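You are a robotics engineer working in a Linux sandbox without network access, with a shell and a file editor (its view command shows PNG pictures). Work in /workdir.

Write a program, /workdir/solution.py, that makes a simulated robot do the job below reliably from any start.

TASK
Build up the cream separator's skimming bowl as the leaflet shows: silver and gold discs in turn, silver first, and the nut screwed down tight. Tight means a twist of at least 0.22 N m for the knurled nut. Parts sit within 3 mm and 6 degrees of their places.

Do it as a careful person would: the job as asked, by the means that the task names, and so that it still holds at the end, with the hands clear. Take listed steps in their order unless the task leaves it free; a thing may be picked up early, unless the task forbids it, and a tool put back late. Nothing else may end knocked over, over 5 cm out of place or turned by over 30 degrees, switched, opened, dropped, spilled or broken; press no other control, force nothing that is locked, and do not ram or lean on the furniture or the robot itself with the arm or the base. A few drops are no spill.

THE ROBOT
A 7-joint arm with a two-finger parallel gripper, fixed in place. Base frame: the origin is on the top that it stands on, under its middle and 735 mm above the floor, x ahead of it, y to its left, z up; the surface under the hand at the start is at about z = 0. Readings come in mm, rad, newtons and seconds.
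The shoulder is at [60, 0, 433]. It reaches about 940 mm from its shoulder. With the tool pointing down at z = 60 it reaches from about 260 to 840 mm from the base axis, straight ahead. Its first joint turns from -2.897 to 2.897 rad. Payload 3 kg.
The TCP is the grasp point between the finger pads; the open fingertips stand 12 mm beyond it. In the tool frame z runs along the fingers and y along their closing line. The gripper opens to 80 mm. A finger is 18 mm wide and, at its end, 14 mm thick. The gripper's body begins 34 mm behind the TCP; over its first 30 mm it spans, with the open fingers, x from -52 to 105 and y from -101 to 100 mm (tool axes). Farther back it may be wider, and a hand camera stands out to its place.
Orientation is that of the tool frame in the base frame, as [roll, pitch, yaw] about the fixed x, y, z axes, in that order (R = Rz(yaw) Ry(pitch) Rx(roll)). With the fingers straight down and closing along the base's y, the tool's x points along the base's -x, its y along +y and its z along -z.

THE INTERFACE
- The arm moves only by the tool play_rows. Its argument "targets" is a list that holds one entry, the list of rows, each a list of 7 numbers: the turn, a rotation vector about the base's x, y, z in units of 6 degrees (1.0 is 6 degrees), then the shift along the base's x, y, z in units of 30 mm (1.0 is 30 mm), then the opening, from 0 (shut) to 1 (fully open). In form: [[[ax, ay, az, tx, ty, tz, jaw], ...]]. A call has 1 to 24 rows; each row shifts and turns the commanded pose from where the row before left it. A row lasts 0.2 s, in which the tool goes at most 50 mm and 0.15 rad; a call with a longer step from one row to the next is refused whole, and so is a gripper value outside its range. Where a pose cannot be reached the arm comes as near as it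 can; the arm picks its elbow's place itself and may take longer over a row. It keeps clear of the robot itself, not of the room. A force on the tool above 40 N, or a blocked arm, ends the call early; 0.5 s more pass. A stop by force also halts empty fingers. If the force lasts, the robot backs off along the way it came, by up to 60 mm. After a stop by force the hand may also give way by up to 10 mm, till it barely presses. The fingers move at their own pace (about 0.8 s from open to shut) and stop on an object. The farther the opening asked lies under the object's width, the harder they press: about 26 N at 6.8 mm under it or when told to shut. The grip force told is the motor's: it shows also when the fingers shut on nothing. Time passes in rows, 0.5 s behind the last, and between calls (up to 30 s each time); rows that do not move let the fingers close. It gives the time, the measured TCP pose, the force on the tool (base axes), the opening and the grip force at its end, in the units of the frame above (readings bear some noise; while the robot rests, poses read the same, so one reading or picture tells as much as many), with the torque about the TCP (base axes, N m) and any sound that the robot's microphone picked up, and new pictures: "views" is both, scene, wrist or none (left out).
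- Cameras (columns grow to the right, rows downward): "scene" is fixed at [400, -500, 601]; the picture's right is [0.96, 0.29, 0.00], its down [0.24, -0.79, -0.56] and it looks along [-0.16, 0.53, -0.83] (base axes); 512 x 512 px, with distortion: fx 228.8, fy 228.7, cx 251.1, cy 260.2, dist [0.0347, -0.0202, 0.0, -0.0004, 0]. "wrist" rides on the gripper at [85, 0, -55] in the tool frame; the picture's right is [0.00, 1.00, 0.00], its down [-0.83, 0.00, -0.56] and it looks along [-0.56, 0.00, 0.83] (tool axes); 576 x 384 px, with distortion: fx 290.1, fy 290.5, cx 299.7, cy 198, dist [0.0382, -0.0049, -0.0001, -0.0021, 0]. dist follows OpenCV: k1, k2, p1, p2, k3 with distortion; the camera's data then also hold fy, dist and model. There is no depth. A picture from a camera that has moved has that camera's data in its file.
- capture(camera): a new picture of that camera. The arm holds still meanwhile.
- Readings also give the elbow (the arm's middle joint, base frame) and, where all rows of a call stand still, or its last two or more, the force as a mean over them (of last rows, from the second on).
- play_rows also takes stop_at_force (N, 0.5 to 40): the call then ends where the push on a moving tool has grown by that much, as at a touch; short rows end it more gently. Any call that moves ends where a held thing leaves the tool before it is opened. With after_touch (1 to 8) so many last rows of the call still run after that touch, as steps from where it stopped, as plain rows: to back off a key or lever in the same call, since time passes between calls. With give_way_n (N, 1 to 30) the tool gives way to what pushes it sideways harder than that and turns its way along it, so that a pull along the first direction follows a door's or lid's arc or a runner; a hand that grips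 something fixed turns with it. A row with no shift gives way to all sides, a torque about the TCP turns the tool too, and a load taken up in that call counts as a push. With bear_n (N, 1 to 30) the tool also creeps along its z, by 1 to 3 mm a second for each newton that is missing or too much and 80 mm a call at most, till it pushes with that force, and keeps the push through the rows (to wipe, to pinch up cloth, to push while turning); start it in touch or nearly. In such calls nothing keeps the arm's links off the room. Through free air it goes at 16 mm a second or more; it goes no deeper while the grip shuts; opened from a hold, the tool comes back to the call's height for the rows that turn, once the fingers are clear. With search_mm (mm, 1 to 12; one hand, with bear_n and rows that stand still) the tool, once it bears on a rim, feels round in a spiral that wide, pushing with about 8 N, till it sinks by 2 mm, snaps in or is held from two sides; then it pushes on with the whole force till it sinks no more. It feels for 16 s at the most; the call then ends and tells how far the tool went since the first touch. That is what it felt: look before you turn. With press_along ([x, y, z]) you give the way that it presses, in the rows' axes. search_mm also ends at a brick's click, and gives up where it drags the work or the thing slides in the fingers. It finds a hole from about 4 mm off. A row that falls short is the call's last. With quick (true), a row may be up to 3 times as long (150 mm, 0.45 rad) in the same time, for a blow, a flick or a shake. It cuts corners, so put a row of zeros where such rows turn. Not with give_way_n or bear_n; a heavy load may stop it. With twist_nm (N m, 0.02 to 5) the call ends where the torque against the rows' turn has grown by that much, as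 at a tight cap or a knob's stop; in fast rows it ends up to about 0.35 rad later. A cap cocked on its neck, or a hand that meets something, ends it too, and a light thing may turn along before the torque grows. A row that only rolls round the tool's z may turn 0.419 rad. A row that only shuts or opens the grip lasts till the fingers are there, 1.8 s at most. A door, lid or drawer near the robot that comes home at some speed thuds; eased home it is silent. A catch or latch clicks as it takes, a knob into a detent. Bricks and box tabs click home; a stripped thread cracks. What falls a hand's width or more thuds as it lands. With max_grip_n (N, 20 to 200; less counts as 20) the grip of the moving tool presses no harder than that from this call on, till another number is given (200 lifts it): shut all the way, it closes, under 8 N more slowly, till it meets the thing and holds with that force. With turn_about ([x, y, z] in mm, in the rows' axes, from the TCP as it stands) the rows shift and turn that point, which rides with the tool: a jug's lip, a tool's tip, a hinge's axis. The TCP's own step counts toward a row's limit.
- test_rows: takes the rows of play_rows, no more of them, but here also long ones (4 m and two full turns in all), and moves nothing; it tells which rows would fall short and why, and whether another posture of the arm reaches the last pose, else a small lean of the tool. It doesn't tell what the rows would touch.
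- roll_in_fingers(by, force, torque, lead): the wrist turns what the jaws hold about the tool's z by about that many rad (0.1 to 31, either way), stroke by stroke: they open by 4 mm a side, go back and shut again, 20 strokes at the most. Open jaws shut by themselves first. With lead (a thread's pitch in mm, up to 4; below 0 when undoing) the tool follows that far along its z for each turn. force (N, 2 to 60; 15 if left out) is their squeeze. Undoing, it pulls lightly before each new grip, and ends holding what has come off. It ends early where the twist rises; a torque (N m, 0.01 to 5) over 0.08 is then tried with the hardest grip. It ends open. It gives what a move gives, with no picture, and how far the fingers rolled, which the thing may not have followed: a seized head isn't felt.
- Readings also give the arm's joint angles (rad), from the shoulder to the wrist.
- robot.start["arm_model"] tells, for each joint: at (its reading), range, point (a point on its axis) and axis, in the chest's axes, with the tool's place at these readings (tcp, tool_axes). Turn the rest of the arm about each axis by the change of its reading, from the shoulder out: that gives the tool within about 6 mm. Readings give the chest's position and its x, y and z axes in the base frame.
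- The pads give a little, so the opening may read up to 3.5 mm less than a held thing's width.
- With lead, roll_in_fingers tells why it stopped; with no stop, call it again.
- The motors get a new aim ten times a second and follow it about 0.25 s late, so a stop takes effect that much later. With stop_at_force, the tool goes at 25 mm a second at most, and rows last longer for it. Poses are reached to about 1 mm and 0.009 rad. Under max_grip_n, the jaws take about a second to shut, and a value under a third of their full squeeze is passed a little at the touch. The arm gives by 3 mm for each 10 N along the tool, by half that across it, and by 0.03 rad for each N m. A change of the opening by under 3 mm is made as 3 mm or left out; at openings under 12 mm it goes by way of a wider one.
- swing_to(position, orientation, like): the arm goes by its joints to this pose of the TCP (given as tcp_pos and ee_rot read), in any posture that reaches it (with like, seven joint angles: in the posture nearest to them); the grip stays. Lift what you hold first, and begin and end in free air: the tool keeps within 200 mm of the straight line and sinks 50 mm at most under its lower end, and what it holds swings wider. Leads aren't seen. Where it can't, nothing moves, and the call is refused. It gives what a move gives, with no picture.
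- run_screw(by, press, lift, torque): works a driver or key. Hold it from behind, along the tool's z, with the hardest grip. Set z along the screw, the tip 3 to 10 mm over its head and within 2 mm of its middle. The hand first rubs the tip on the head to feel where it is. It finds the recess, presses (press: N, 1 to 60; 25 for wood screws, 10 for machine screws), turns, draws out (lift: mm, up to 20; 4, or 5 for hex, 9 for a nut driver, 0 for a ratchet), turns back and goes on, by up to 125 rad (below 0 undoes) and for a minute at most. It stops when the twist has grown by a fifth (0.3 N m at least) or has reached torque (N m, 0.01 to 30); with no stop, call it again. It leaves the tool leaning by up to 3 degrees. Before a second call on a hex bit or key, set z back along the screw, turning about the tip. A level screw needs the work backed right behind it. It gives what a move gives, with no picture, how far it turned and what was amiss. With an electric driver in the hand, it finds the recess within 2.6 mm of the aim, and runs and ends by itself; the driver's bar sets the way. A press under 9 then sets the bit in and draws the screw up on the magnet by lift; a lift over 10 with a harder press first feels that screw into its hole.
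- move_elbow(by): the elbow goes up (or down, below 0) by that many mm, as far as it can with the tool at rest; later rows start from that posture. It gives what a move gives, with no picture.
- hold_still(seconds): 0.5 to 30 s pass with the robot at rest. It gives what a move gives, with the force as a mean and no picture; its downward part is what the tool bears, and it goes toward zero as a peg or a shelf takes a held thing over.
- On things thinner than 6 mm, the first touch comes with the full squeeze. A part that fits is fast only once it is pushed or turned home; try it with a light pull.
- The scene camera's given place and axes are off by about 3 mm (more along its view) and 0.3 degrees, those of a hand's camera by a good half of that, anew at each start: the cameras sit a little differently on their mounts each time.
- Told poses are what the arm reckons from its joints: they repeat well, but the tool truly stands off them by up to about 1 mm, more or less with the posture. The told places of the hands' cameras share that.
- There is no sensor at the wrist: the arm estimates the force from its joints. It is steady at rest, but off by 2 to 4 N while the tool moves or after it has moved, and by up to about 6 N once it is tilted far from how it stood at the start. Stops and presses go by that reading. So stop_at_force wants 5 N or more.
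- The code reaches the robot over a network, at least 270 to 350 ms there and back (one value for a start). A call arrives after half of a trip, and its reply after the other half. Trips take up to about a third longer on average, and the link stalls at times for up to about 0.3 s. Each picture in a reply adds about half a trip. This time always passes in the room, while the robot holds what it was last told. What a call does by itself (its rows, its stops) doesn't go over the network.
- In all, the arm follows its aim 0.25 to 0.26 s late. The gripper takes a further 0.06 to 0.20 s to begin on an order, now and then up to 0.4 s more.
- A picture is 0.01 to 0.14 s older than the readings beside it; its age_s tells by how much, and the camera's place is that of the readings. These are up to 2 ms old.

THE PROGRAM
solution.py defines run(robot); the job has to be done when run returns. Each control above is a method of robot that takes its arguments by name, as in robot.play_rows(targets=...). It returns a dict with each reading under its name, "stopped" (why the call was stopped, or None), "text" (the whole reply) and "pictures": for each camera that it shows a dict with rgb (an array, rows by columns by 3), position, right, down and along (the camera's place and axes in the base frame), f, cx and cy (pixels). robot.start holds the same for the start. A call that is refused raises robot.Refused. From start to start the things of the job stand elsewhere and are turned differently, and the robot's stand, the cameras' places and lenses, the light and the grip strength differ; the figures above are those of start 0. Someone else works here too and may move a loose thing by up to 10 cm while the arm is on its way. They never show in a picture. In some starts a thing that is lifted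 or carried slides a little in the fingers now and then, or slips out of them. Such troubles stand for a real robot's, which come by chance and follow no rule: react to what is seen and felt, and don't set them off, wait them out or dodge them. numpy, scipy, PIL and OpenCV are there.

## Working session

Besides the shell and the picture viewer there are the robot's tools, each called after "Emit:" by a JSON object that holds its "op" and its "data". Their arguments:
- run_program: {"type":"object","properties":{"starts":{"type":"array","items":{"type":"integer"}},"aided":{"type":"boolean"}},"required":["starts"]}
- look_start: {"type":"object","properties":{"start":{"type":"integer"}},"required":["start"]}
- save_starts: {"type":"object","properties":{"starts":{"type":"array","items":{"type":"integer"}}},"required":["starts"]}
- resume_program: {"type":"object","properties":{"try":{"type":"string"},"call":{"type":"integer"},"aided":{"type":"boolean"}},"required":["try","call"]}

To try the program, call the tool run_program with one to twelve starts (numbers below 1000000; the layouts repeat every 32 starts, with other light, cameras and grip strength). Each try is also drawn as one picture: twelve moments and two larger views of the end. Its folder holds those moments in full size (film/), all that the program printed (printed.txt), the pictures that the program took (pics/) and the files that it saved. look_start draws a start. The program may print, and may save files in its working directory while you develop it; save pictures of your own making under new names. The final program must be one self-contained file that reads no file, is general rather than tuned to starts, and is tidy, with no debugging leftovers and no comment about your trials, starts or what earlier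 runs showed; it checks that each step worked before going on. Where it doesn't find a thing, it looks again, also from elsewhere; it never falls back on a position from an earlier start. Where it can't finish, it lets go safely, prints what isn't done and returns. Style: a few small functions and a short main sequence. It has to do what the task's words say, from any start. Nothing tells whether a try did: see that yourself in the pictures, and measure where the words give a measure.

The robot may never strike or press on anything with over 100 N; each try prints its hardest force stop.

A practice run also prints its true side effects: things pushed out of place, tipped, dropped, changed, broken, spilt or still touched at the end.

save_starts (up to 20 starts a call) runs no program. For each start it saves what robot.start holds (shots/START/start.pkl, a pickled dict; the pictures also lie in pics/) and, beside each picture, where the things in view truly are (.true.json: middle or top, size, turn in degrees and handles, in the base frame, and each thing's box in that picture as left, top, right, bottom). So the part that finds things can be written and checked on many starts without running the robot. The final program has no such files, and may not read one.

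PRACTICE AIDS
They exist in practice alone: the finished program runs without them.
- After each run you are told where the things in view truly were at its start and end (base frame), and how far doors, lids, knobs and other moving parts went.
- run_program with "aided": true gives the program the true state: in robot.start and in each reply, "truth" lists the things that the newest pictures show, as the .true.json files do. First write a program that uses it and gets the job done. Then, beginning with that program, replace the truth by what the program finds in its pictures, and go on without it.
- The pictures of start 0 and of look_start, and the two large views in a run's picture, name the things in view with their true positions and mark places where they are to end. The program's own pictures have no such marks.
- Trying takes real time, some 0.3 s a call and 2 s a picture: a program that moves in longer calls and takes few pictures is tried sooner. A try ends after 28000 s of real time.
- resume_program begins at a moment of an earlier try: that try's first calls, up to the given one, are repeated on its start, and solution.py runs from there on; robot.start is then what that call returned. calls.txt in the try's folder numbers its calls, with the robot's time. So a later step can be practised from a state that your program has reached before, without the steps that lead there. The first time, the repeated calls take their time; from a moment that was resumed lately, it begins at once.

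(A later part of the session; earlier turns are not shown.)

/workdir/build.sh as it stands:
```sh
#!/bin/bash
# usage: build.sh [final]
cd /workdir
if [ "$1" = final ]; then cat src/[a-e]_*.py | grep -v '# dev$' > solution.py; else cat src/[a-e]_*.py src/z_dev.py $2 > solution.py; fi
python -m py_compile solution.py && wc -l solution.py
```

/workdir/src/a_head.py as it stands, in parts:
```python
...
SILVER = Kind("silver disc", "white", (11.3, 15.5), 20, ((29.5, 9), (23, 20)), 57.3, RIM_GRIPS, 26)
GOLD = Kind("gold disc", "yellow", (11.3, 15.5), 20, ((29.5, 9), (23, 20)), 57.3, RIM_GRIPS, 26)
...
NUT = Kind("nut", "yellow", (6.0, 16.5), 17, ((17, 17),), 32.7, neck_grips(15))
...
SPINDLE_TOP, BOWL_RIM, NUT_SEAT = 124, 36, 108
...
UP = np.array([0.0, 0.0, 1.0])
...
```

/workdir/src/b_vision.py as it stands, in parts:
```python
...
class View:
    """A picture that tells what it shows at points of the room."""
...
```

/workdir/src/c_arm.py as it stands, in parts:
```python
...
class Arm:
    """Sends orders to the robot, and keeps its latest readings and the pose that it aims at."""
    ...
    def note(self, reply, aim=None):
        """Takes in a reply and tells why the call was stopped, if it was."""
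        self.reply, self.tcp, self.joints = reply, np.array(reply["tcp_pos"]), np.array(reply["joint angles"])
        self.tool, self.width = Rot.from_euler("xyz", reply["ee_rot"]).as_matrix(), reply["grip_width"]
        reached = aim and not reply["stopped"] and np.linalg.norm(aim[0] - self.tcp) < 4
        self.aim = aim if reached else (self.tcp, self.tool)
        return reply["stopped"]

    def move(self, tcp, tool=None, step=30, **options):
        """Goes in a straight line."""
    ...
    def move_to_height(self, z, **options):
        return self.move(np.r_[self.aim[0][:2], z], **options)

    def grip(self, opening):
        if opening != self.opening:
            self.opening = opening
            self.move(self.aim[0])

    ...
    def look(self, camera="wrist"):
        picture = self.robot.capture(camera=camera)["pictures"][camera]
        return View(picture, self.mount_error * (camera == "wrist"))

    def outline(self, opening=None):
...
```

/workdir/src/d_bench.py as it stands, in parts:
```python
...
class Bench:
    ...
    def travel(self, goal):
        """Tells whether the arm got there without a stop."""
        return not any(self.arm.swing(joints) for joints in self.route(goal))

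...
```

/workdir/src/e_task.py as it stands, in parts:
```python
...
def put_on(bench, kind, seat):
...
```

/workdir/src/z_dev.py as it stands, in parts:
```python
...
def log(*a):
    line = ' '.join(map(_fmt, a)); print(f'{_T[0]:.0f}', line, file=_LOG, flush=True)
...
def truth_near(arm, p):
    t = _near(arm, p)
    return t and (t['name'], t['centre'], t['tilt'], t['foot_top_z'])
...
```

```bash
cd /workdir && cat src/e_task.py src/z_dev.py && cat dev/common.py && ls dev runs
```

```text
# ---------------------------------------------------------------- getting to know the bench

def azimuth(arm, point):
    x, y = (point - arm.model.base)[:2]
    return np.degrees(np.arctan2(y, x))


def look_around(arm, point):
    """Pictures to the left, ahead and to the right, from high above a point."""
    turn = azimuth(arm, point)
    reach = np.clip(np.linalg.norm((point - arm.model.base)[:2]), 390, 560)
    tcp = np.tile(arm.model.base + reach * direction(turn) + 390 * UP, (3, 1))
    views = []
    for joints in arm.model.inverse(tcp, orientation(turn + np.array([280, 180, 80]), 0))[0]:
        arm.swing(joints)
        views.append(arm.look())
    return views


def wanted(bench, kind):
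    """How many parts of that kind are still to be built in."""
    return sum(other is kind for other, _ in bench.todo)


def take_stock(bench, view):
    """Notes every part that a picture shows."""
    for kind in {kind for kind, _ in bench.todo}:
        for top in bench.rings(view, kind, view.position, 1.2 * view.position[2])[:wanted(bench, kind)]:
            if np.linalg.norm((top - bench.bowl)[:2]) < 45:
                continue
            known = [part for part in bench.parts if part.kind is kind]
            same = [part for part in known if np.linalg.norm(part.top - top) < 30 or wanted(bench, kind) == 1]
            if same:
                same[0].top = top
            elif len(known) < wanted(bench, kind):
                bench.parts.append(Part(kind, top))


def missing(bench):
    return [kind for kind in dict(bench.todo) if sum(part.kind is kind for part in bench.parts) < wanted(bench, kind)]


def search(bench, first=()):
    """Looks from one place after another till every part is found."""
    along, across = direction(bench.turn), direction(bench.turn + 90)
    spots = [bench.bowl + a * along + c * across for a, c in
             ((0, 0), (-280, 0), (280, 0), (200, 190), (-200, 190), (-200, -190), (200, -190), (480, 0), (-480, 0))]
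    for wish in (None, bench.turn, bench.turn + 180):
        for spot in [*first, *spots]:
            if not missing(bench):
                return
            view = bench.look_at(spot * [1, 1, 0], wish=wish)
            if view:
                take_stock(bench, view)
    if missing(bench):
        raise Trouble(f"the {missing(bench)[0].name} is not to be found")


def calibrate(bench, views):
    """Finds the bowl's axis and the hand camera's true place from the gasket, seen from all sides."""
    def gaskets(some):
        return [(view, ring.centre) for view in some for ring in find_rings(view, GASKET, bench.bowl + GASKET.height * UP, 80)[:1]]

    far, near = gaskets(views), []
    for turn, tilt in ((0, 0), (90, 45), (180, 0), (270, 45), (200, 45), (120, 0), (160, 30), (240, 15)):
        if len(near) < 4 and (view := bench.look_at(bench.bowl, [(tilt, 0, 165)], azimuth(bench.arm, bench.bowl) + turn)):
            views.append(view)
            near += gaskets([view])
    if len(near) < 3:
        raise Trouble("the bowl bottom is not to be seen")
    bench.bowl[:2], bench.arm.mount_error = fit_mount(*zip(*far, *near))


def survey(arm):
    scene = [View(arm.robot.start["pictures"]["scene"])]
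    arm.move_to_height(390)
    views = [] if find_row(scene)[1] > 0.25 else look_around(arm, arm.tcp)
    holder, score = find_row(scene + views)
    if score < 0.25:
        raise Trouble("the bowl's holder is not to be found")
    views += look_around(arm, np.r_[holder[:2], 0])
    bench = Bench(arm, scene + views)
    for side in (-1, 1):
        views += filter(None, [bench.look_at(bench.bowl + side * 270 * direction(bench.turn))])
    bench.map_fixtures(scene + views)
    calibrate(bench, views)
    for view in views:
        take_stock(bench, View(view.picture, arm.mount_error))
    log('stock', [(p.kind.name[:4], p.top[:2]) for p in bench.parts])  # dev
    search(bench)
    return bench


# ---------------------------------------------------------------- building

HOVER, CLOSE = 95, 36


def plan_grasp(bench, part, wish=None):
    """A way to take the part in a grip that also works at the bowl."""
    kind = part.kind
    grips = [grip for grip in kind.grips if plan_placing(bench, kind, grip)]
    return grips and bench.plan(part.top - kind.height * UP, grips, kind.opening, HOVER, part, wish)


def plan_placing(bench, kind, grip):
    foot = max(bench.todo[0][1], BOWL_RIM + 18 - grip[2])
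    return bench.plan(bench.bowl + foot * UP, [grip], kind.opening, SPINDLE_TOP + 20 - foot, bench.bowl)


def see_again(bench, part):
    """Looks whether the part is still where it was, and notes what has moved."""
    view, before = bench.arm.look(), part.top
    take_stock(bench, view)
    ring = fit_ring(view, part.kind, part.top)
    log('again', part.kind.name, before, ring.centre, ring.seen, ring.swell, ring.alike, truth_near(bench.arm, ring.centre))  # dev
    if ring.is_whole():
        part.top = ring.centre
    else:
        bench.parts.remove(part)
        search(bench, [before])
    return ring.is_whole() and np.linalg.norm(part.top - before) < 7


def pick_up(bench, kind):
    arm = bench.arm
    for _ in range(6):
        plans = [(plan, part) for part in bench.parts if part.kind is kind and (plan := plan_grasp(bench, part))]
        if not plans:
            raise Trouble(f"the hand cannot get at the {kind.name}")
        plan, part = min(plans, key=lambda pair: pair[0].cost)
        offset = plan.tcp - part.top
        arm.grip(kind.opening)
        if not bench.travel(plan.above) or not see_again(bench, part):
            continue
        arm.move(part.top + offset + CLOSE * UP, plan.tool)
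        if see_again(bench, part):
            arm.move(part.top + offset, step=10, stop_at_force=10)
            top = (part.top - arm.tcp) @ arm.tool
            arm.grip(0)
            if abs(arm.width - kind.width) < 3:
                arm.held = Held(kind, plan.grip, top)
                in_hand(arm, 'closed')  # dev
                bench.parts.remove(part)
                if part.top[2] > kind.height + 5:
                    bench.posts.append((*part.top[:2], 13, 50))
                arm.move_to_height(plan.tcp[2] + 30, step=15)
                arm.move_to_height(plan.tcp[2] + HOVER)
                return
            arm.grip(kind.opening)
        if arm.tcp[2] < plan.tcp[2] + HOVER - 5:
            arm.move_to_height(plan.tcp[2] + HOVER)
    raise Trouble(f"the {kind.name} could not be gripped")


def in_hand(arm, label=''):
    """Where the held part's ring is seen, in tool axes."""
    view = arm.look()
    ring = fit_ring(view, arm.held.kind, arm.tcp + arm.tool @ arm.held.top)
    top = (ring.centre - arm.tcp) @ arm.tool
    log('in hand', label, arm.held.top, top, ring.seen, ring.swell, ring.alike, 'truth', truth_in_tool(arm, ring.centre))  # dev
    return top


def put_on(bench, kind, seat):
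    arm = bench.arm
    plan = plan_placing(bench, kind, arm.held.grip)
    if not bench.travel(plan.above):
        raise Trouble("stopped on the way")
    arm.held.top = in_hand(arm, 'hover')
    tcp = bench.bowl + max(seat, BOWL_RIM + 18 - plan.grip[2]) * UP + kind.height * UP - plan.tool @ arm.held.top
    arm.move(np.r_[tcp[:2], arm.tcp[2] - 10], plan.tool)
    stopped = arm.move(tcp - 3 * UP, step=5, stop_at_force=8)
    log('PUT', kind.name, 'short by', arm.tcp[2] - tcp[2], 'side', (arm.tcp - tcp)[:2], arm.reply['contact_force'], stopped)  # dev
    if arm.tcp[2] - tcp[2] > 3:
        arm.look()  # dev
        raise Trouble("stuck")
    arm.grip(kind.opening - 5)
    arm.held = None
    arm.move_to_height(165)
    arm.look()  # dev
    log('placed', truth_near(arm, bench.bowl + (seat + kind.height) * UP))  # dev
    bench.filled = max(bench.filled, seat + kind.body[0][1])
    bench.todo.pop(0)


def run(robot):
    arm = Arm(robot)
    try:
        bench = survey(arm)
        while bench.todo:
            kind, seat = bench.todo[0]
            pick_up(bench, kind)
            put_on(bench, kind, seat)
    except Trouble as trouble:
        print("Not done:", trouble)
    finish_log(arm)  # dev


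_LOG = open('log.txt', 'w')
_T = [0, 0]
def _fmt(x):
    if isinstance(x, dict):
        _T[0] = x['t']
        extra = [l for l in x['text'].split('\n') if l.split(':')[0] not in ('t','tcp_pos','ee_rot','contact_force','torque','grip_width','finger_force','joint angles','elbow','chest position','chest axes',"joints allow a turn about the tool's z of",'truth','pictures','mean force','stopped','stops so far')]
        return f"at {x['tcp_pos']} F{x['contact_force']} w{x['grip_width']} {(x['stopped'] or '').split('; the commanded')[0]} {[l for l in extra if l != x['stopped']] or ''}"
    if isinstance(x, np.ndarray): return str(np.round(x.astype(float), 2).tolist()).replace(', ', ' ')
    if isinstance(x, (float, np.floating)): return f'{x:.2f}'
    if isinstance(x, (list, tuple)): return '(' + ' '.join(map(_fmt, x)) + ')'
    return str(x)
def log(*a):
    line = ' '.join(map(_fmt, a)); print(f'{_T[0]:.0f}', line, file=_LOG, flush=True)
_look = Arm.look
def _look2(self, camera='wrist'):
    reply = self.robot.capture(camera=camera); self.truth = reply.get('truth') or []
    return View(reply['pictures'][camera], self.mount_error * (camera == 'wrist'))
Arm.look = _look2
def _near(arm, p):
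    c = [(np.linalg.norm(np.r_[t['centre'][:2], t['foot_top_z'][1]] - p), i) for i, t in enumerate(getattr(arm, 'truth', []))]
    return arm.truth[min(c)[1]] if c and min(c)[0] < 60 else None
def truth_near(arm, p):
    t = _near(arm, p)
    return t and (t['name'], t['centre'], t['tilt'], t['foot_top_z'])
def truth_in_tool(arm, p):
    t = _near(arm, p)
    return t and ((np.array(t['centre']) + UP * arm.held.kind.height / 2 - arm.tcp) @ arm.tool, t['tilt'])
def finish_log(arm):
    print('end t', _T[0])
import sys,glob,json,time; sys.path.insert(0,'/workdir/tmp'); sys.path.insert(0,'/workdir/dev')
from lib import load,project,save,tile,rect
exec(''.join(open(f).read() for f in sorted(glob.glob('/workdir/src/[a-e]_*.py'))))
def log(*a): pass
np.set_printoptions(precision=2,suppress=True,linewidth=200)
def pics(run,cam='wrist'): return sorted(glob.glob(f'/workdir/runs/{run}/pics/*{cam}.png'))
def sheet(fs,n=4,k=0.7,name='a.png',crop=None):
    ims=[]
    for f in fs:
        im=load(f)['rgb']
        if crop: im=im[crop[0]:crop[1],crop[2]:crop[3]]
        im=cv2.resize(im,None,fx=k,fy=k,interpolation=cv2.INTER_AREA); cv2.putText(im,f.split('/')[-3][4:]+' '+f.split('/')[-1][:3],(3,15),0,0.5,(255,255,0),1); ims.append(im)
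    save(tile(ims,n),name)
dev:
arm0.py
common.py
feas.py
kin.py
layouts.py
t_cal.py
t_col.py
t_lay.py
t_ring.py
t_ring2.py
x_trim.py

runs:
002_start1
004_start2
005_start3
006_start8
007_start8
008_start8
009_start8
010_start8
011_start0
011_start1
011_start10
011_start12
011_start15
011_start19
011_start22
011_start25
011_start26
011_start27
011_start31
011_start5
012_start8
013_start8
014_start8
```

View /workdir/start0/pics/000_scene.png

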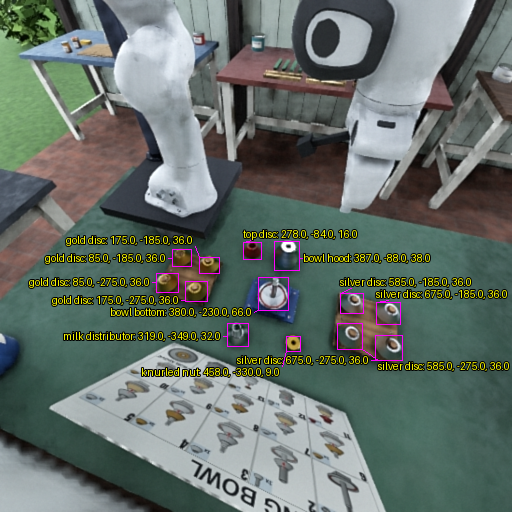

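```bash
cd /workdir && ls runs/014_start8 && grep -v " plan \| move " runs/014_start8/log.txt | cut -c1-260 | tail -50; cat shots/8/pics/*scene.true.json | head -c 3000; cat dev/layouts.py | head -40
```

```text
calls.txt
film
film.png
log.txt
pics
printed.txt
solution.py
38 swing [336.19 379.75 165.0] at [336.2, 379.6, 164.3] F[0.1, -0.9, -1.0] w80.1   [0.73 0.43 0.0 2.31 1.05 0.93 0.51]
41 swing [336.19 379.75 165.0] at [336.0, 380.5, 165.7] F[-0.5, -1.6, 1.7] w80.1   [0.94 0.32 0.0 2.49 0.0 0.34 0.03]
44 swing [336.19 379.75 165.0] at [336.3, 379.8, 164.8] F[-2.5, -1.2, 3.9] w80.1   [1.16 0.44 0.0 2.29 -1.0 0.95 -0.5]
44 calibrated 9 [330.66 379.42 -0.75 -2.46 -4.58] [0.0 0.01 0.07] -1.02 rms 0.44
44 stock ((silv [376.01 584.75]) (silv [285.8 584.63]) (silv [375.95 674.5]) (silv [285.83 674.73]) (gold [285.44 174.19]) (hood [219.13 312.31]) (nut [208.65 398.27]) (dist [143.08 498.31]) (gold [285.4 84.62]) (gold [375.58 84.18]) (gold [375.57 174.22]) (to
62 swing [143.08 498.31 155.0] at [143.1, 498.1, 155.2] F[-1.2, -2.1, 1.6] w44.1   [1.41 0.41 0.0 2.36 0.0 0.37 -0.56]
62 again distributor [143.08 498.31 64.0] [142.69 498.38 64.0] [1.0 1.0] [-0.13 0.08] True (milk distributor (142.00 499.00 32.00) 0 (0.00 64.00))
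64 again distributor [142.69 498.38 64.0] [142.69 498.39 64.0] [1.0 1.0] [0.04 0.02] True (milk distributor (142.00 499.00 32.00) 0 (0.00 64.00))
69 in hand closed [0.13 0.29 -3.9] [-0.3 -0.2 -3.9] [0.94 0.83] [0.14 -0.06] True truth ([-0.42 -0.3 -3.8] 0)
75 swing [330.66 379.42 204.0] at [330.7, 379.5, 203.6] F[0.3, -1.1, 0.5] w21.6   [0.95 0.2 0.0 2.51 0.0 0.43 -0.49]
75 in hand hover [0.13 0.29 -3.9] [-1.46 -0.63 -3.91] [0.85 0.62] [0.26 0.05] True truth ([-0.52 -0.22 -4.4] 0)
82 PUT distributor short by 0.11 side [-0.15 0.05] (-1.10 0.30 1.60) stopped in row 21: the force on the tool changed by as much as was asked; the commanded pose now lies on the row's line, as far along as the tool got
84 placed (milk distributor (330.00 379.00 64.00) 0 (32.00 96.00))
91 swing [281.05 583.66 126.0] at [281.2, 583.7, 125.9] F[-2.7, -0.1, 2.2] w72.6   [1.3 0.71 0.0 1.95 -1.55 0.65 -0.72]
91 again silver disc [285.88 584.96 46.0] [285.74 584.31 46.0] [1.0 0.94] [-0.03 0.27] True (silver disc (285.00 585.00 36.00) 0 (26.00 46.00))
94 again silver disc [285.74 584.31 46.0] [285.61 584.23 46.0] [1.0 0.94] [-0.01 0.17] True (silver disc (285.00 585.00 36.00) 0 (26.00 46.00))
99 in hand closed [13.93 -0.18 -7.43] [14.12 0.64 -7.24] [1.0 1.0] [0.17 0.12] True truth ([13.47 -0.08 -7.75] 0)
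102 route 1 size 0.02 margin 14
104 swing [329.47 416.58 161.78] at [329.1, 416.3, 162.2] F[-3.2, -0.1, 2.9] w57.0   [1.13 0.41 0.0 2.37 -1.57 0.71 -0.47]
106 swing [325.71 380.07 149.0] at [325.7, 380.1, 149.3] F[-4.2, -0.1, 3.1] w57.0   [1.12 0.4 0.0 2.44 -1.57 0.74 -0.44]
106 in hand hover [13.93 -0.18 -7.43] [14.28 0.53 -7.08] [0.79 1.0] [0.24 0.09] True truth ([13.43 -0.52 -7.35] 0)
112 PUT silver disc short by -3.00 side [0.11 -0.2] (-2.70 -0.20 2.60) None
115 placed (silver disc (330.00 380.00 45.00) 0 (35.00 55.00))
120 swing [282.94 178.52 126.0] at [282.4, 178.0, 125.8] F[-1.9, -0.4, 2.0] w72.9   [0.96 0.32 0.0 2.72 -1.04 0.83 -0.13]
120 again gold disc [285.44 174.19 46.0] [285.41 174.33 46.0] [1.0 1.0] [0.12 0.23] True (gold disc (285.00 175.00 36.00) 0 (26.00 46.00))
122 again gold disc [285.41 174.33 46.0] [285.37 174.14 46.0] [0.96 1.0] [0.01 0.15] True (gold disc (285.00 175.00 36.00) 0 (26.00 46.00))
128 in hand closed [13.98 0.19 -7.39] [13.94 0.12 -7.42] [0.54 0.98] [0.03 0.05] True truth ([13.23 -0.06 -7.99] 0)
131 route 1 size 0.02 margin 14
133 swing [331.42 372.25 158.44] at [331.7, 372.5, 158.3] F[-3.2, -0.9, 2.7] w57.3   [1.14 0.41 0.0 2.36 -1.13 0.87 -0.43]
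134 swing [326.33 381.92 149.0] at [325.9, 382.2, 148.7] F[-3.2, 0.0, 2.6] w57.3   [1.17 0.46 0.0 2.32 -1.13 0.89 -0.47]
134 in hand hover [13.98 0.19 -7.39] [14.12 0.34 -7.24] [0.67 0.9] [0.31 0.1] True truth ([14.11 -0.18 -7.52] 0)
140 PUT gold disc short by -1.99 side [-0.03 0.15] (-1.60 -1.70 7.10) None
144 placed (gold disc (330.00 381.00 49.00) 0 (39.00 59.00))
150 swing [280.95 676.24 126.0] at [280.7, 676.6, 125.4] F[-2.1, -1.5, 1.6] w73.2   [1.42 1.1 0.0 1.2 -0.82 1.23 -0.88]
150 again silver disc [285.57 674.32 46.0] [285.69 674.3 46.0] [1.0 1.0] [0.01 0.28] True (silver disc (285.00 675.00 36.00) 0 (26.00 46.00))
152 again silver disc [285.69 674.3 46.0] [285.66 674.42 46.0] [1.0 1.0] [0.04 0.2] True (silver disc (285.00 675.00 36.00) 0 (26.00 46.00))
158 in hand closed [13.88 0.21 -7.5] [13.78 0.67 -7.59] [1.0 0.94] [0.15 0.11] True truth ([13.22 -0.1 -8.01] 0)
163 swing [328.16 383.75 149.0] at [327.9, 383.2, 149.2] F[-2.2, -1.5, 1.6] w57.6   [1.16 0.56 0.0 2.12 -0.69 1.11 -0.42]
163 in hand hover [13.88 0.21 -7.5] [14.03 -0.84 -7.35] [0.65 0.88] [0.2 0.03] True truth ([13.16 -0.16 -7.77] 0)
170 PUT silver disc short by -2.98 side [0.12 -0.19] (-2.40 -3.10 1.70) None
173 placed (silver disc (330.00 380.00 53.00) 0 (43.00 63.00))
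178 swing [374.84 179.11 126.0] at [374.6, 179.0, 125.9] F[0.0, -2.2, 0.9] w72.6   [0.75 0.44 0.0 2.45 -0.79 0.95 -0.25]
178 again gold disc [375.49 174.15 46.0] [375.63 174.4 46.0] [1.0 0.98] [0.12 0.21] True (gold disc (375.00 175.00 36.00) 0 (26.00 46.00))
180 again gold disc [375.63 174.4 46.0] [375.29 174.36 46.0] [1.0 1.0] [0.03 0.12] True (gold disc (375.00 175.00 36.00) 0 (26.00 46.00))
186 in hand closed [13.93 -0.2 -6.87] [13.61 -0.41 -7.19] [0.69 0.96] [0.21 0.15] True truth ([13.4 -0.24 -7.82] 0)
189 route 1 size 0.01 margin 14
191 swing [348.42 336.33 147.64] at [349.1, 335.9, 147.6] F[-2.1, -1.8, 2.5] w57.6   [1.08 0.48 0.0 2.28 -0.87 1.0 -0.41]
193 swing [327.13 382.95 149.0] at [327.4, 382.7, 149.5] F[-0.9, -1.1, 2.6] w57.6   [1.17 0.51 0.0 2.22 -0.89 1.0 -0.46]
193 in hand hover [13.93 -0.2 -6.87] [13.69 -0.09 -7.11] [0.67 0.94] [0.33 0.15] True truth ([12.9 0.07 -7.61] 0)
199 PUT gold disc short by 4.31 side [0.89 -0.14] (-1.80 -1.00 2.70) stopped in row 18: the force on the tool changed by as much as was asked; the commanded pose now lies on the row's line, as far along as the tool got
{"time_s": 0.0, "things": [{"name": "milk distributor", "centre": [142.0, 499.0, 32.0], "size": [54.0, 51.0, 64.0], "yaw": 52.0, "tilt": 0, "foot_top_z": [0.0, 64.0], "box": [225, 365, 249, 392]}, {"name": "silver disc", "centre": [285.0, 675.0, 36.0], "size": [59.0, 58.0, 20.0], "yaw": -90.0, "tilt": 0, "foot_top_z": [26.0, 46.0], "box": [130, 338, 157, 365]}, {"name": "silver disc", "centre": [375.0, 675.0, 36.0], "size": [59.0, 58.0, 20.0], "yaw": -90.0, "tilt": 0, "foot_top_z": [26.0, 46.0], "box": [124, 307, 149, 329]}, {"name": "silver disc", "centre": [285.0, 585.0, 36.0], "size": [59.0, 58.0, 20.0], "yaw": -90.0, "tilt": 0, "foot_top_z": [26.0, 46.0], "box": [169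, 323, 194, 347]}, {"name": "silver disc", "centre": [375.0, 585.0, 36.0], "size": [59.0, 58.0, 20.0], "yaw": -90.0, "tilt": 0, "foot_top_z": [26.0, 46.0], "box": [160, 293, 183, 314]}, {"name": "gold disc", "centre": [285.0, 175.0, 36.0], "size": [59.0, 58.0, 20.0], "yaw": -90.0, "tilt": 0, "foot_top_z": [26.0, 46.0], "box": [311, 264, 332, 281]}, {"name": "gold disc", "centre": [375.0, 175.0, 36.0], "size": [59.0, 58.0, 20.0], "yaw": -90.0, "tilt": 0, "foot_top_z": [26.0, 46.0], "box": [294, 242, 314, 258]}, {"name": "gold disc", "centre": [285.0, 85.0, 36.0], "size": [59.0, 58.0, 20.0], "yaw": -90.0, "tilt": 0, "foot_top_z": [26.0, 46.0], "box": [336, 253, 358, 270]}, {"name": "gold disc", "centre": [375.0, 85.0, 36.0], "size": [59.0, 58.0, 20.0], "yaw": -90.0, "tilt": 0, "foot_top_z": [26.0, 46.0], "box": [319, 232, 338, 248]}, {"name": "top disc", "centre": [90.0, 336.0, 16.0], "size": [59.0, 58.0, 32.0], "yaw": -174.0, "tilt": 0, "foot_top_z": [0.0, 33.0], "box": [298, 354, 324, 381]}, {"name": "bowl hood", "centre": [218.0, 313.0, 38.0], "size": [71.0, 71.0, 76.0], "yaw": -2.0, "tilt": 0, "foot_top_z": [0.0, 76.0], "box": [277, 296, 307, 329]}, {"name": "knurled nut", "centre": [208.0, 398.0, 9.0], "size": [34.0, 32.0, 17.0], "yaw": 51.0, "tilt": 0, "foot_top_z": [0.0, 17.0], "box": [256, 324, 270, 339]}, {"name": "bowl bottom", "centre": [330.0, 380.0, 66.0], "size": [80.0, 80.0, 116.0], "yaw": -90.0, "tilt": 0, "foot_top_z": [8.0, 124.0], "box": [234, 266, 264, 301]}, {"name": "skimming bowl leaflet", "centre": [552.0, 273.0, 133.0], "size": [420.0, 193.0, 265.0], "yaw": -88.0, "tilt": 0, "foot_top_z": [0.0, 265.0], "box": [161, 152, 318, 272]}]}import json,pickle,numpy as np
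def start(s): return pickle.load(open(f'/workdir/shots/{s}/start.pkl','rb'))
def layout(s):
    T={}
    import os
    for k in range(s%32,200,32):
        if not os.path.exists(f'/workdir/shots/{k}'): continue
        for c in('scene','wrist'):
            for t in json.load(open(f'/workdir/shots/{k}/pics/000_{c}.true.json'))['things']:
                if not any(u['name']==t['name'] and np.hypot(*np.subtract(u['centre'],t['centre'])[:2])<10 for u in T.values()): T[len(T)]=t
    o={}
    for t in T.values(): o.setdefault(t['name'],[]).append(t)
    g=np.mean([t['centre'] for t in o['gold disc']],0); v=np.mean([t['centre'] for t in o['silver disc']],0)
    o['bowl']=(g+v)[:2]/2; o['row']=(v-g)[:2]/np.linalg.norm(v-g)
    return o
```

```bash
cd /workdir && for r in 008_start8 009_start8 010_start8; do echo == $r; cat runs/$r/printed.txt | cut -c1-330 | tail -22; done; tail -40 runs/010_start8/solution.py
```

```text
== 008_start8
mean force: [0.39, -1.66, 1.69]
torque: [0.2, 0.02, 0.07]
grip_width: 49.2
finger_force: 0.0
joint angles: [1.562, 0.508, -0.489, 2.424, 0.75, 0.344, 2.075]
fingers rolled: 17.628
strokes: 7 
KEYS ['stopped', 'text', 't', 'tcp_pos', 'ee_rot', 'contact_force', 'mean force', 'torque', 'grip_width', 'finger_force', 'joint angles', 'elbow', 'chest position', 'chest axes', 'fingers rolled', 'strokes', 'truth', 'pictures'] None
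    [([330.0, 380.0, 121.0], 0, -132.0, [112.0, 129.0]), ([330.0, 381.0, 70.0], 0, -11.0, [32.0, 108.0]), ([330.0, 380.0, 66.0], 0, -91.0, [8.0, 124.0])]
t: 513.2
tcp_pos: [329.9, 380.1, 121.8]
ee_rot: [3.14, 0.003, 1.637]
contact_force: [0.6, -0.5, 0.7]
mean force: [0.67, -0.26, 0.76]
torque: [0.14, 0.09, 0.21]
grip_width: 49.2
finger_force: 0.0
joint angles: [1.363, 0.476, -0.318, 2.442, 0.524, 0.283, 2.077]
fingers rolled: 15.533
strokes: 6 
KEYS ['stopped', 'text', 't', 'tcp_pos', 'ee_rot', 'contact_force', 'mean force', 'torque', 'grip_width', 'finger_force', 'joint angles', 'elbow', 'chest position', 'chest axes', 'fingers rolled', 'strokes', 'truth', 'pictures'] None
    [([330.0, 380.0, 117.0], 0, 58.0, [108.0, 125.0]), ([330.0, 381.0, 70.0], 0, -11.0, [32.0, 108.0]), ([330.0, 380.0, 66.0], 0, -91.0, [8.0, 124.0])]
== 009_start8
finger_force: 0.2
joint angles: [0.763, 0.449, 0.143, 2.461, -0.26, 0.243, 0.072]
fingers rolled: 0.384
strokes: 2
stopped: the twist at the wrist rose to the torque asked for
    [([330.0, 380.0, 117.0], 0, 26.0, [108.0, 125.0]), ([330.0, 381.0, 70.0], 0, -11.0, [32.0, 108.0]), ([330.0, 380.0, 66.0], 0, -91.0, [8.0, 124.0])]
t: 549.7
tcp_pos: [330.4, 380.2, 121.6]
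ee_rot: [3.142, 0.0, -2.079]
contact_force: [0.3, -0.6, 1.0]
mean force: [0.29, -0.53, 0.95]
torque: [0.12, 0.03, 0.0]
grip_width: 49.2
finger_force: 0.0
joint angles: [0.763, 0.45, 0.143, 2.461, -0.26, 0.243, 0.082]
fingers rolled: 0.0
strokes: 2
stopped: the twist at the wrist rose to the torque asked for
    [([330.0, 380.0, 117.0], 0, 26.0, [108.0, 125.0]), ([330.0, 381.0, 70.0], 0, -11.0, [32.0, 108.0]), ([330.0, 380.0, 66.0], 0, -91.0, [8.0, 124.0])]
t552 [330.4 380.2 121.6] [330.4, 380.3, 121.6] F [0.5, -0.5, 0.9] w 32.1 39.1  ['mean force: [0.31, -0.54, 0.99]']
[0.09, 0.17, 0.69] [-3.141, 0.0, -2.1] None 39.1 None
    [([330.0, 380.0, 117.0], 0, 25.0, [108.0, 125.0]), ([330.0, 381.0, 70.0], 0, -11.0, [32.0, 108.0]), ([330.0, 380.0, 66.0], 0, -91.0, [8.0, 124.0])]
== 010_start8
    [([330.0, 380.0, 117.0], 0, 25.0, [108.0, 125.0]), ([330.0, 381.0, 70.0], 0, -11.0, [32.0, 108.0]), ([330.0, 380.0, 66.0], 0, -91.0, [8.0, 124.0])]
[0.03, 0.2, 0.52] [-3.141, 0.002, 1.653] None 39.0 []
[0.04, 0.12, 0.5] [3.141, 0.0, 1.641] None 38.7 []
[0.04, 0.19, 0.46] [3.141, 0.0, 1.63] None 39.2 []
    [([330.0, 380.0, 117.0], 0, 23.0, [108.0, 125.0]), ([330.0, 381.0, 70.0], 0, -11.0, [32.0, 108.0]), ([330.0, 380.0, 66.0], 0, -91.0, [8.0, 124.0])]
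[-0.03, 0.21, 0.47] [3.141, -0.002, 1.62] None 39.5 []
[0.09, 0.15, 0.54] [-3.14, 0.003, 1.611] None 39.0 []
[0.13, 0.06, 0.52] [-3.14, 0.002, 1.6] None 39.2 []
    [([330.0, 380.0, 117.0], 0, 22.0, [108.0, 125.0]), ([330.0, 381.0, 70.0], 0, -11.0, [32.0, 108.0]), ([330.0, 380.0, 66.0], 0, -91.0, [8.0, 124.0])]
[0.01, 0.08, 0.55] [-3.139, 0.0, 1.59] None 39.2 []
[0.01, -0.06, 0.53] [-3.142, -0.002, 1.581] None 39.4 []
[-0.02, 0.06, 0.57] [-3.141, -0.002, 1.571] None 38.7 []
    [([330.0, 380.0, 117.0], 0, 21.0, [108.0, 125.0]), ([330.0, 381.0, 70.0], 0, -11.0, [32.0, 108.0]), ([330.0, 380.0, 66.0], 0, -91.0, [8.0, 124.0])]
[0.09, 0.09, 0.5] [-3.141, 0.002, 1.515] None 39.3 []
[0.08, 0.06, 0.6] [3.14, 0.0, 1.463] None 39.1 []
[0.08, 0.04, 0.56] [3.14, 0.0, 1.405] None 39.1 []
    [([330.0, 380.0, 117.0], 0, 21.0, [108.0, 125.0]), ([330.0, 381.0, 70.0], 0, -11.0, [32.0, 108.0]), ([330.0, 380.0, 66.0], 0, -91.0, [8.0, 124.0])]
[0.03, 0.15, 0.35] [3.14, 0.0, 1.351] None 39.3 []
[0.11, -0.08, 0.39] [3.14, 0.0, 1.297] None 38.5 []
[0.08, -0.05, 0.41] [3.14, 0.0, 1.248] None 38.6 []
    [([330.0, 380.0, 117.0], 0, 21.0, [108.0, 125.0]), ([330.0, 380.0, 70.0], 0, -11.0, [32.0, 108.0]), ([330.0, 380.0, 66.0], 0, -91.0, [8.0, 124.0])]
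    [([330.0, 380.0, 117.0], 0, 21.0, [108.0, 125.0]), ([330.0, 380.0, 70.0], 0, -11.0, [32.0, 108.0]), ([330.0, 380.0, 66.0], 0, -91.0, [8.0, 124.0])]
    def play(s,poses,views='none',**k):
        rows=[]
        for p,R in poses:
            rows.append([*np.degrees((R*s.cR.inv()).as_rotvec())/6,*(p-s.cp)/30,s.jaw/80]); s.cp,s.cR=np.array(p,float),R
        while rows:
            r=s.note(s.robot.play_rows(targets=[rows[:24]],views=views if len(rows)<=24 else 'none',**k)); rows=rows[24:]
            if r['stopped']: s.sync(); break
        print('t%.0f'%r['t'],np.round(poses[-1][0],1),r['tcp_pos'],'F',r['contact_force'],'w',r['grip_width'],r['finger_force'],r['stopped'] or '',[l for l in r['text'].split('\n') if l.split(':')[0] not in ('t','tcp_pos','ee_rot','contact_force','torque','grip_width','finger_force','joint angles','elbow','chest position','chest axes',"joints allow a turn about the tool's z of",'truth','pictures')] or '')
        return r
    def go(s,p,psi=None,t=None,step=45,**k):
        p=np.array(p,float); p0,psi0,t0=s.state()
        psi=psi0 if psi is None else psi; t=t0 if t is None else t
        n=int(np.ceil(max(1,np.linalg.norm(p-p0)/step,(abs(psi+az(p)-psi0-az(p0))+abs(t-t0))/7.5)))
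        h0=psi0+az(p0)+180; h=psi+az(p)+180
        return s.play([(p0+(p-p0)*u,rotation(h0+(h-h0)*u,t0+(t-t0)*u)) for u in np.arange(1,n+1)/n],**k)
    def line(s,d,step=45,**k):
        d=np.array(d,float); n=int(np.ceil(max(1,np.linalg.norm(d)/step)))
        return s.play([(s.cp+d*u,s.cR) for u in np.arange(1,n+1)/n],**k)
    def trim(s,p,n=2):
        for _ in range(n):
            e=np.array(p)-s.p
            if np.linalg.norm(e)<0.3: break
            s.line(e)
    def grip(s,w,**k):
        s.jaw=w; return s.play([(s.cp,s.cR)],**k)
def truth(r,name):
    return [t for t in r['truth']['things' ] if t['name']==name] if isinstance(r['truth'],dict) else [t for t in r['truth'] if t['name']==name]
def run(robot):
    a=Arm(robot)
    def show():
        r=robot.capture(camera='wrist'); print('   ',[(t['centre'],t['tilt'],t['yaw'],t['foot_top_z']) for t in truth(r,'knurled nut')+truth(r,'bowl hood')+truth(r,'bowl bottom')])
    for by,tq in((31,0.45),):
        r=robot.roll_in_fingers(by=by,force=15,torque=tq,lead=1.75)
        print(r['stopped'],r['fingers rolled'],r['strokes'],r['torque']); show()
    a.note(r); a.sync(); a.jaw=0
    r=a.grip(0,max_grip_n=200); print(r['torque'])
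    for k in range(16):
        r=robot.play_rows(targets=[[[0,0,-0.1 if k<10 else -0.5,0,0,0,0]]*1+[[0,0,0,0,0,0,0]]*3]); print(r['torque'],r['ee_rot'],r['stopped'],r['finger_force'],[l for l in r['text'].split('\n') if 'sound' in l or 'hear' in l])
        if k%3==0: show()
    show()
```

```bash
cd /workdir && ls tmp | head -50; cat tmp/lib.py; tail -5 runs/010_start8/calls.txt
```

```text
a.png
b.png
lib.py
rows.pkl
scenes0.png
scenes1.png
sum.py
sum2.py
wrists0.png
wrists1.png
import json,numpy as np,cv2
from PIL import Image
def load(f):
    f=f.replace('.png','').replace('.json','')
    c=json.load(open(f+'.json'))
    for k in('position','right','down','along','dist'): c[k]=np.array(c[k],float)
    c['rgb']=np.array(Image.open(f+'.png').convert('RGB'))
    return c
def project(c,P):
    d=np.asarray(P,float)-c['position']
    z=d@c['along']; x=d@c['right']/z; y=d@c['down']/z
    k1,k2,p1,p2,k3=c['dist']; r=x*x+y*y; g=1+k1*r+k2*r*r+k3*r**3
    xd=x*g+2*p1*x*y+p2*(r+2*x*x); yd=y*g+p1*(r+2*y*y)+2*p2*x*y
    return np.stack([c['f']*xd+c['cx'],c['fy']*yd+c['cy']],-1)
def rect(c,xy,z,half=40,res=0.125):
    g=np.arange(-half,half,res)+res/2
    X,Y=np.meshgrid(xy[0]+g,xy[1]-g)
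    uv=project(c,np.stack([X,Y,X*0+z],-1)).astype(np.float32)
    return cv2.remap(c['rgb'],uv[...,0],uv[...,1],cv2.INTER_CUBIC)
def side(c,xy,z0,z1,half=45,res=0.125):
    d=np.array([xy[0],xy[1],0])-c['position']; d[2]=0; d/=np.linalg.norm(d); t=np.array([d[1],-d[0],0])
    g=np.arange(-half,half,res)+res/2; zz=np.arange(z1,z0,-res)
    G,Z=np.meshgrid(g,zz)
    P=np.array([xy[0],xy[1],0])+G[...,None]*t+Z[...,None]*np.array([0,0,1])
    uv=project(c,P).astype(np.float32)
    im=cv2.remap(c['rgb'],uv[...,0],uv[...,1],cv2.INTER_CUBIC)
    for z in range(int(np.ceil(z0/10)*10),int(z1),10):
        y=int((z1-z)/res); cv2.line(im,(0,y),(im.shape[1],y),(255,255,0),1); cv2.putText(im,str(z),(2,y-2),0,0.5,(255,255,0),1)
    for x in range(-int(half//10*10),int(half),10):
        u=int((x+half)/res); cv2.line(im,(u,0),(u,im.shape[0]),(0,255,255),1)
    return im
def grid(im,half,res,step=5):
    im=im.copy()
    for r in range(step,int(half),step):
        for a in range(0,360,30):
            cv2.ellipse(im,(int(half/res),int(half/res)),(int(r/res),int(r/res)),0,a-3,a+3,(0,255,255),1)
    return im
def save(im,f): Image.fromarray(np.ascontiguousarray(im)).save('/workdir/tmp/'+f)
def tile(ims,n):
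    h=max(i.shape[0] for i in ims); w=max(i.shape[1] for i in ims)
    o=np.zeros((h*((len(ims)+n-1)//n),w*n,3),np.uint8)
    for k,i in enumerate(ims): o[k//n*h:k//n*h+i.shape[0],k%n*w:k%n*w+i.shape[1]]=i
    return o
def ray(c,uv):
    K=np.array([[c['f'],0,c['cx']],[0,c['fy'],c['cy']],[0,0,1]])
    n=cv2.undistortPoints(np.array(uv,float).reshape(-1,1,2),K,c['dist']).reshape(-1,2)
    return n[:,:1]*c['right']+n[:,1:]*c['down']+c['along']
def onplane(c,uv,z):
    d=ray(c,uv); return c['position']+d*((z-c['position'][2])/d[:,2:])
def tri(obs):
    A=np.zeros((3,3));b=np.zeros(3)
    for c,uv in obs:
        d=ray(c,uv)[0]; d/=np.linalg.norm(d); M=np.eye(3)-np.outer(d,d); A+=M; b+=M@c['position']
    return np.linalg.solve(A,b)
def xygrid(im,xy,half,res,step=50):
    im=im.copy()
    for x in range(int(np.ceil((xy[0]-half)/step)*step),int(xy[0]+half),step):
        u=int((x-xy[0]+half)/res); cv2.line(im,(u,0),(u,im.shape[0]),(0,200,200),1); cv2.putText(im,str(x),(u+2,12),0,0.4,(255,255,0),1)
    for y in range(int(np.ceil((xy[1]-half)/step)*step),int(xy[1]+half),step):
        v=int((xy[1]+half-y)/res); cv2.line(im,(0,v),(im.shape[1],v),(0,200,200),1); cv2.putText(im,str(y),(2,v-2),0,0.4,(255,255,0),1)
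    return im
217 613.7 s play_rows
218 615.4 s play_rows
219 617.0 s play_rows
220 617.4 s capture
221 618.0 s capture
```

```bash
cd /workdir && python - <<'E'
import re
p='src/c_arm.py'; s=open(p).read()
s=s.replace('''        picture = self.robot.capture(camera=camera)["pictures"][camera]
        return View(picture, self.mount_error * (camera == "wrist"))
''','''        self.note(self.robot.capture(camera=camera), self.aim)
        self.truth = self.reply.get('truth') or []  # dev
        return View(self.reply["pictures"][camera], self.mount_error * (camera == "wrist"))
''')
open(p,'w').write(s)
p='src/z_dev.py'; s=open(p).read()
s=re.sub(r"_look = Arm.look.*?Arm.look = _look2\n","",s,flags=re.S)
open(p,'w').write(s)
p='src/e_task.py'; s=open(p).read()
s=s.replace('''    tcp = bench.bowl + max(seat, BOWL_RIM + 18 - plan.grip[2]) * UP + kind.height * UP - plan.tool @ arm.held.top
    arm.move(np.r_[tcp[:2], arm.tcp[2] - 10], plan.tool)
    stopped = arm.move(tcp - 3 * UP, step=5, stop_at_force=8)
''','''    tcp = bench.bowl + (release_height(kind, seat) + kind.height) * UP - plan.tool @ arm.held.top
    arm.move(np.r_[tcp[:2], arm.tcp[2] - 10], plan.tool)
    stopped = arm.move(tcp - (0 if kind.rests_at else 3) * UP, step=5, stop_at_force=8)
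''')
s=s.replace('''def plan_placing(bench, kind, grip):
    foot = max(bench.todo[0][1], BOWL_RIM + 18 - grip[2])
''','''def release_height(kind, seat):
    """Discs are let go a little above their seat, as the fingertips reach below their rim."""
    return max(seat + 7.5, BOWL_RIM + 13) if kind in (SILVER, GOLD) else seat


def plan_placing(bench, kind, grip):
    foot = release_height(kind, bench.todo[0][1])
''')
s=s.replace('''    arm.move_to_height(165)
    arm.look()''','''    arm.move_to_height(170)
    arm.look()''')
s=s.replace('''def run(robot):''','''def tighten(bench):
    arm = bench.arm
    plan = bench.plan(bench.bowl + 119 * UP, [(0, 0, 14.5)], NUT.opening, 40, bench.bowl)
    bench.travel(plan.above)
    arm.move(plan.tcp, plan.tool, step=10, stop_at_force=10)
    for _ in range(5):
        reply = arm.robot.roll_in_fingers(by=31, force=15, torque=0.3, lead=1.75)
        arm.note(reply)
        log('roll', reply, reply['torque'], arm.joints)  # dev
        arm.look()  # dev
        log('nut', truth_near(arm, bench.bowl + 125 * UP))  # dev
        if reply["stopped"]:
            break
    arm.opening = arm.width
    arm.move_to_height(200)
    arm.look()  # dev


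def run(robot):''')
s=s.replace('''            put_on(bench, kind, seat)
''','''            put_on(bench, kind, seat)
        tighten(bench)
''')
open(p,'w').write(s)
E
./build.sh
```

```text
744 solution.py
```

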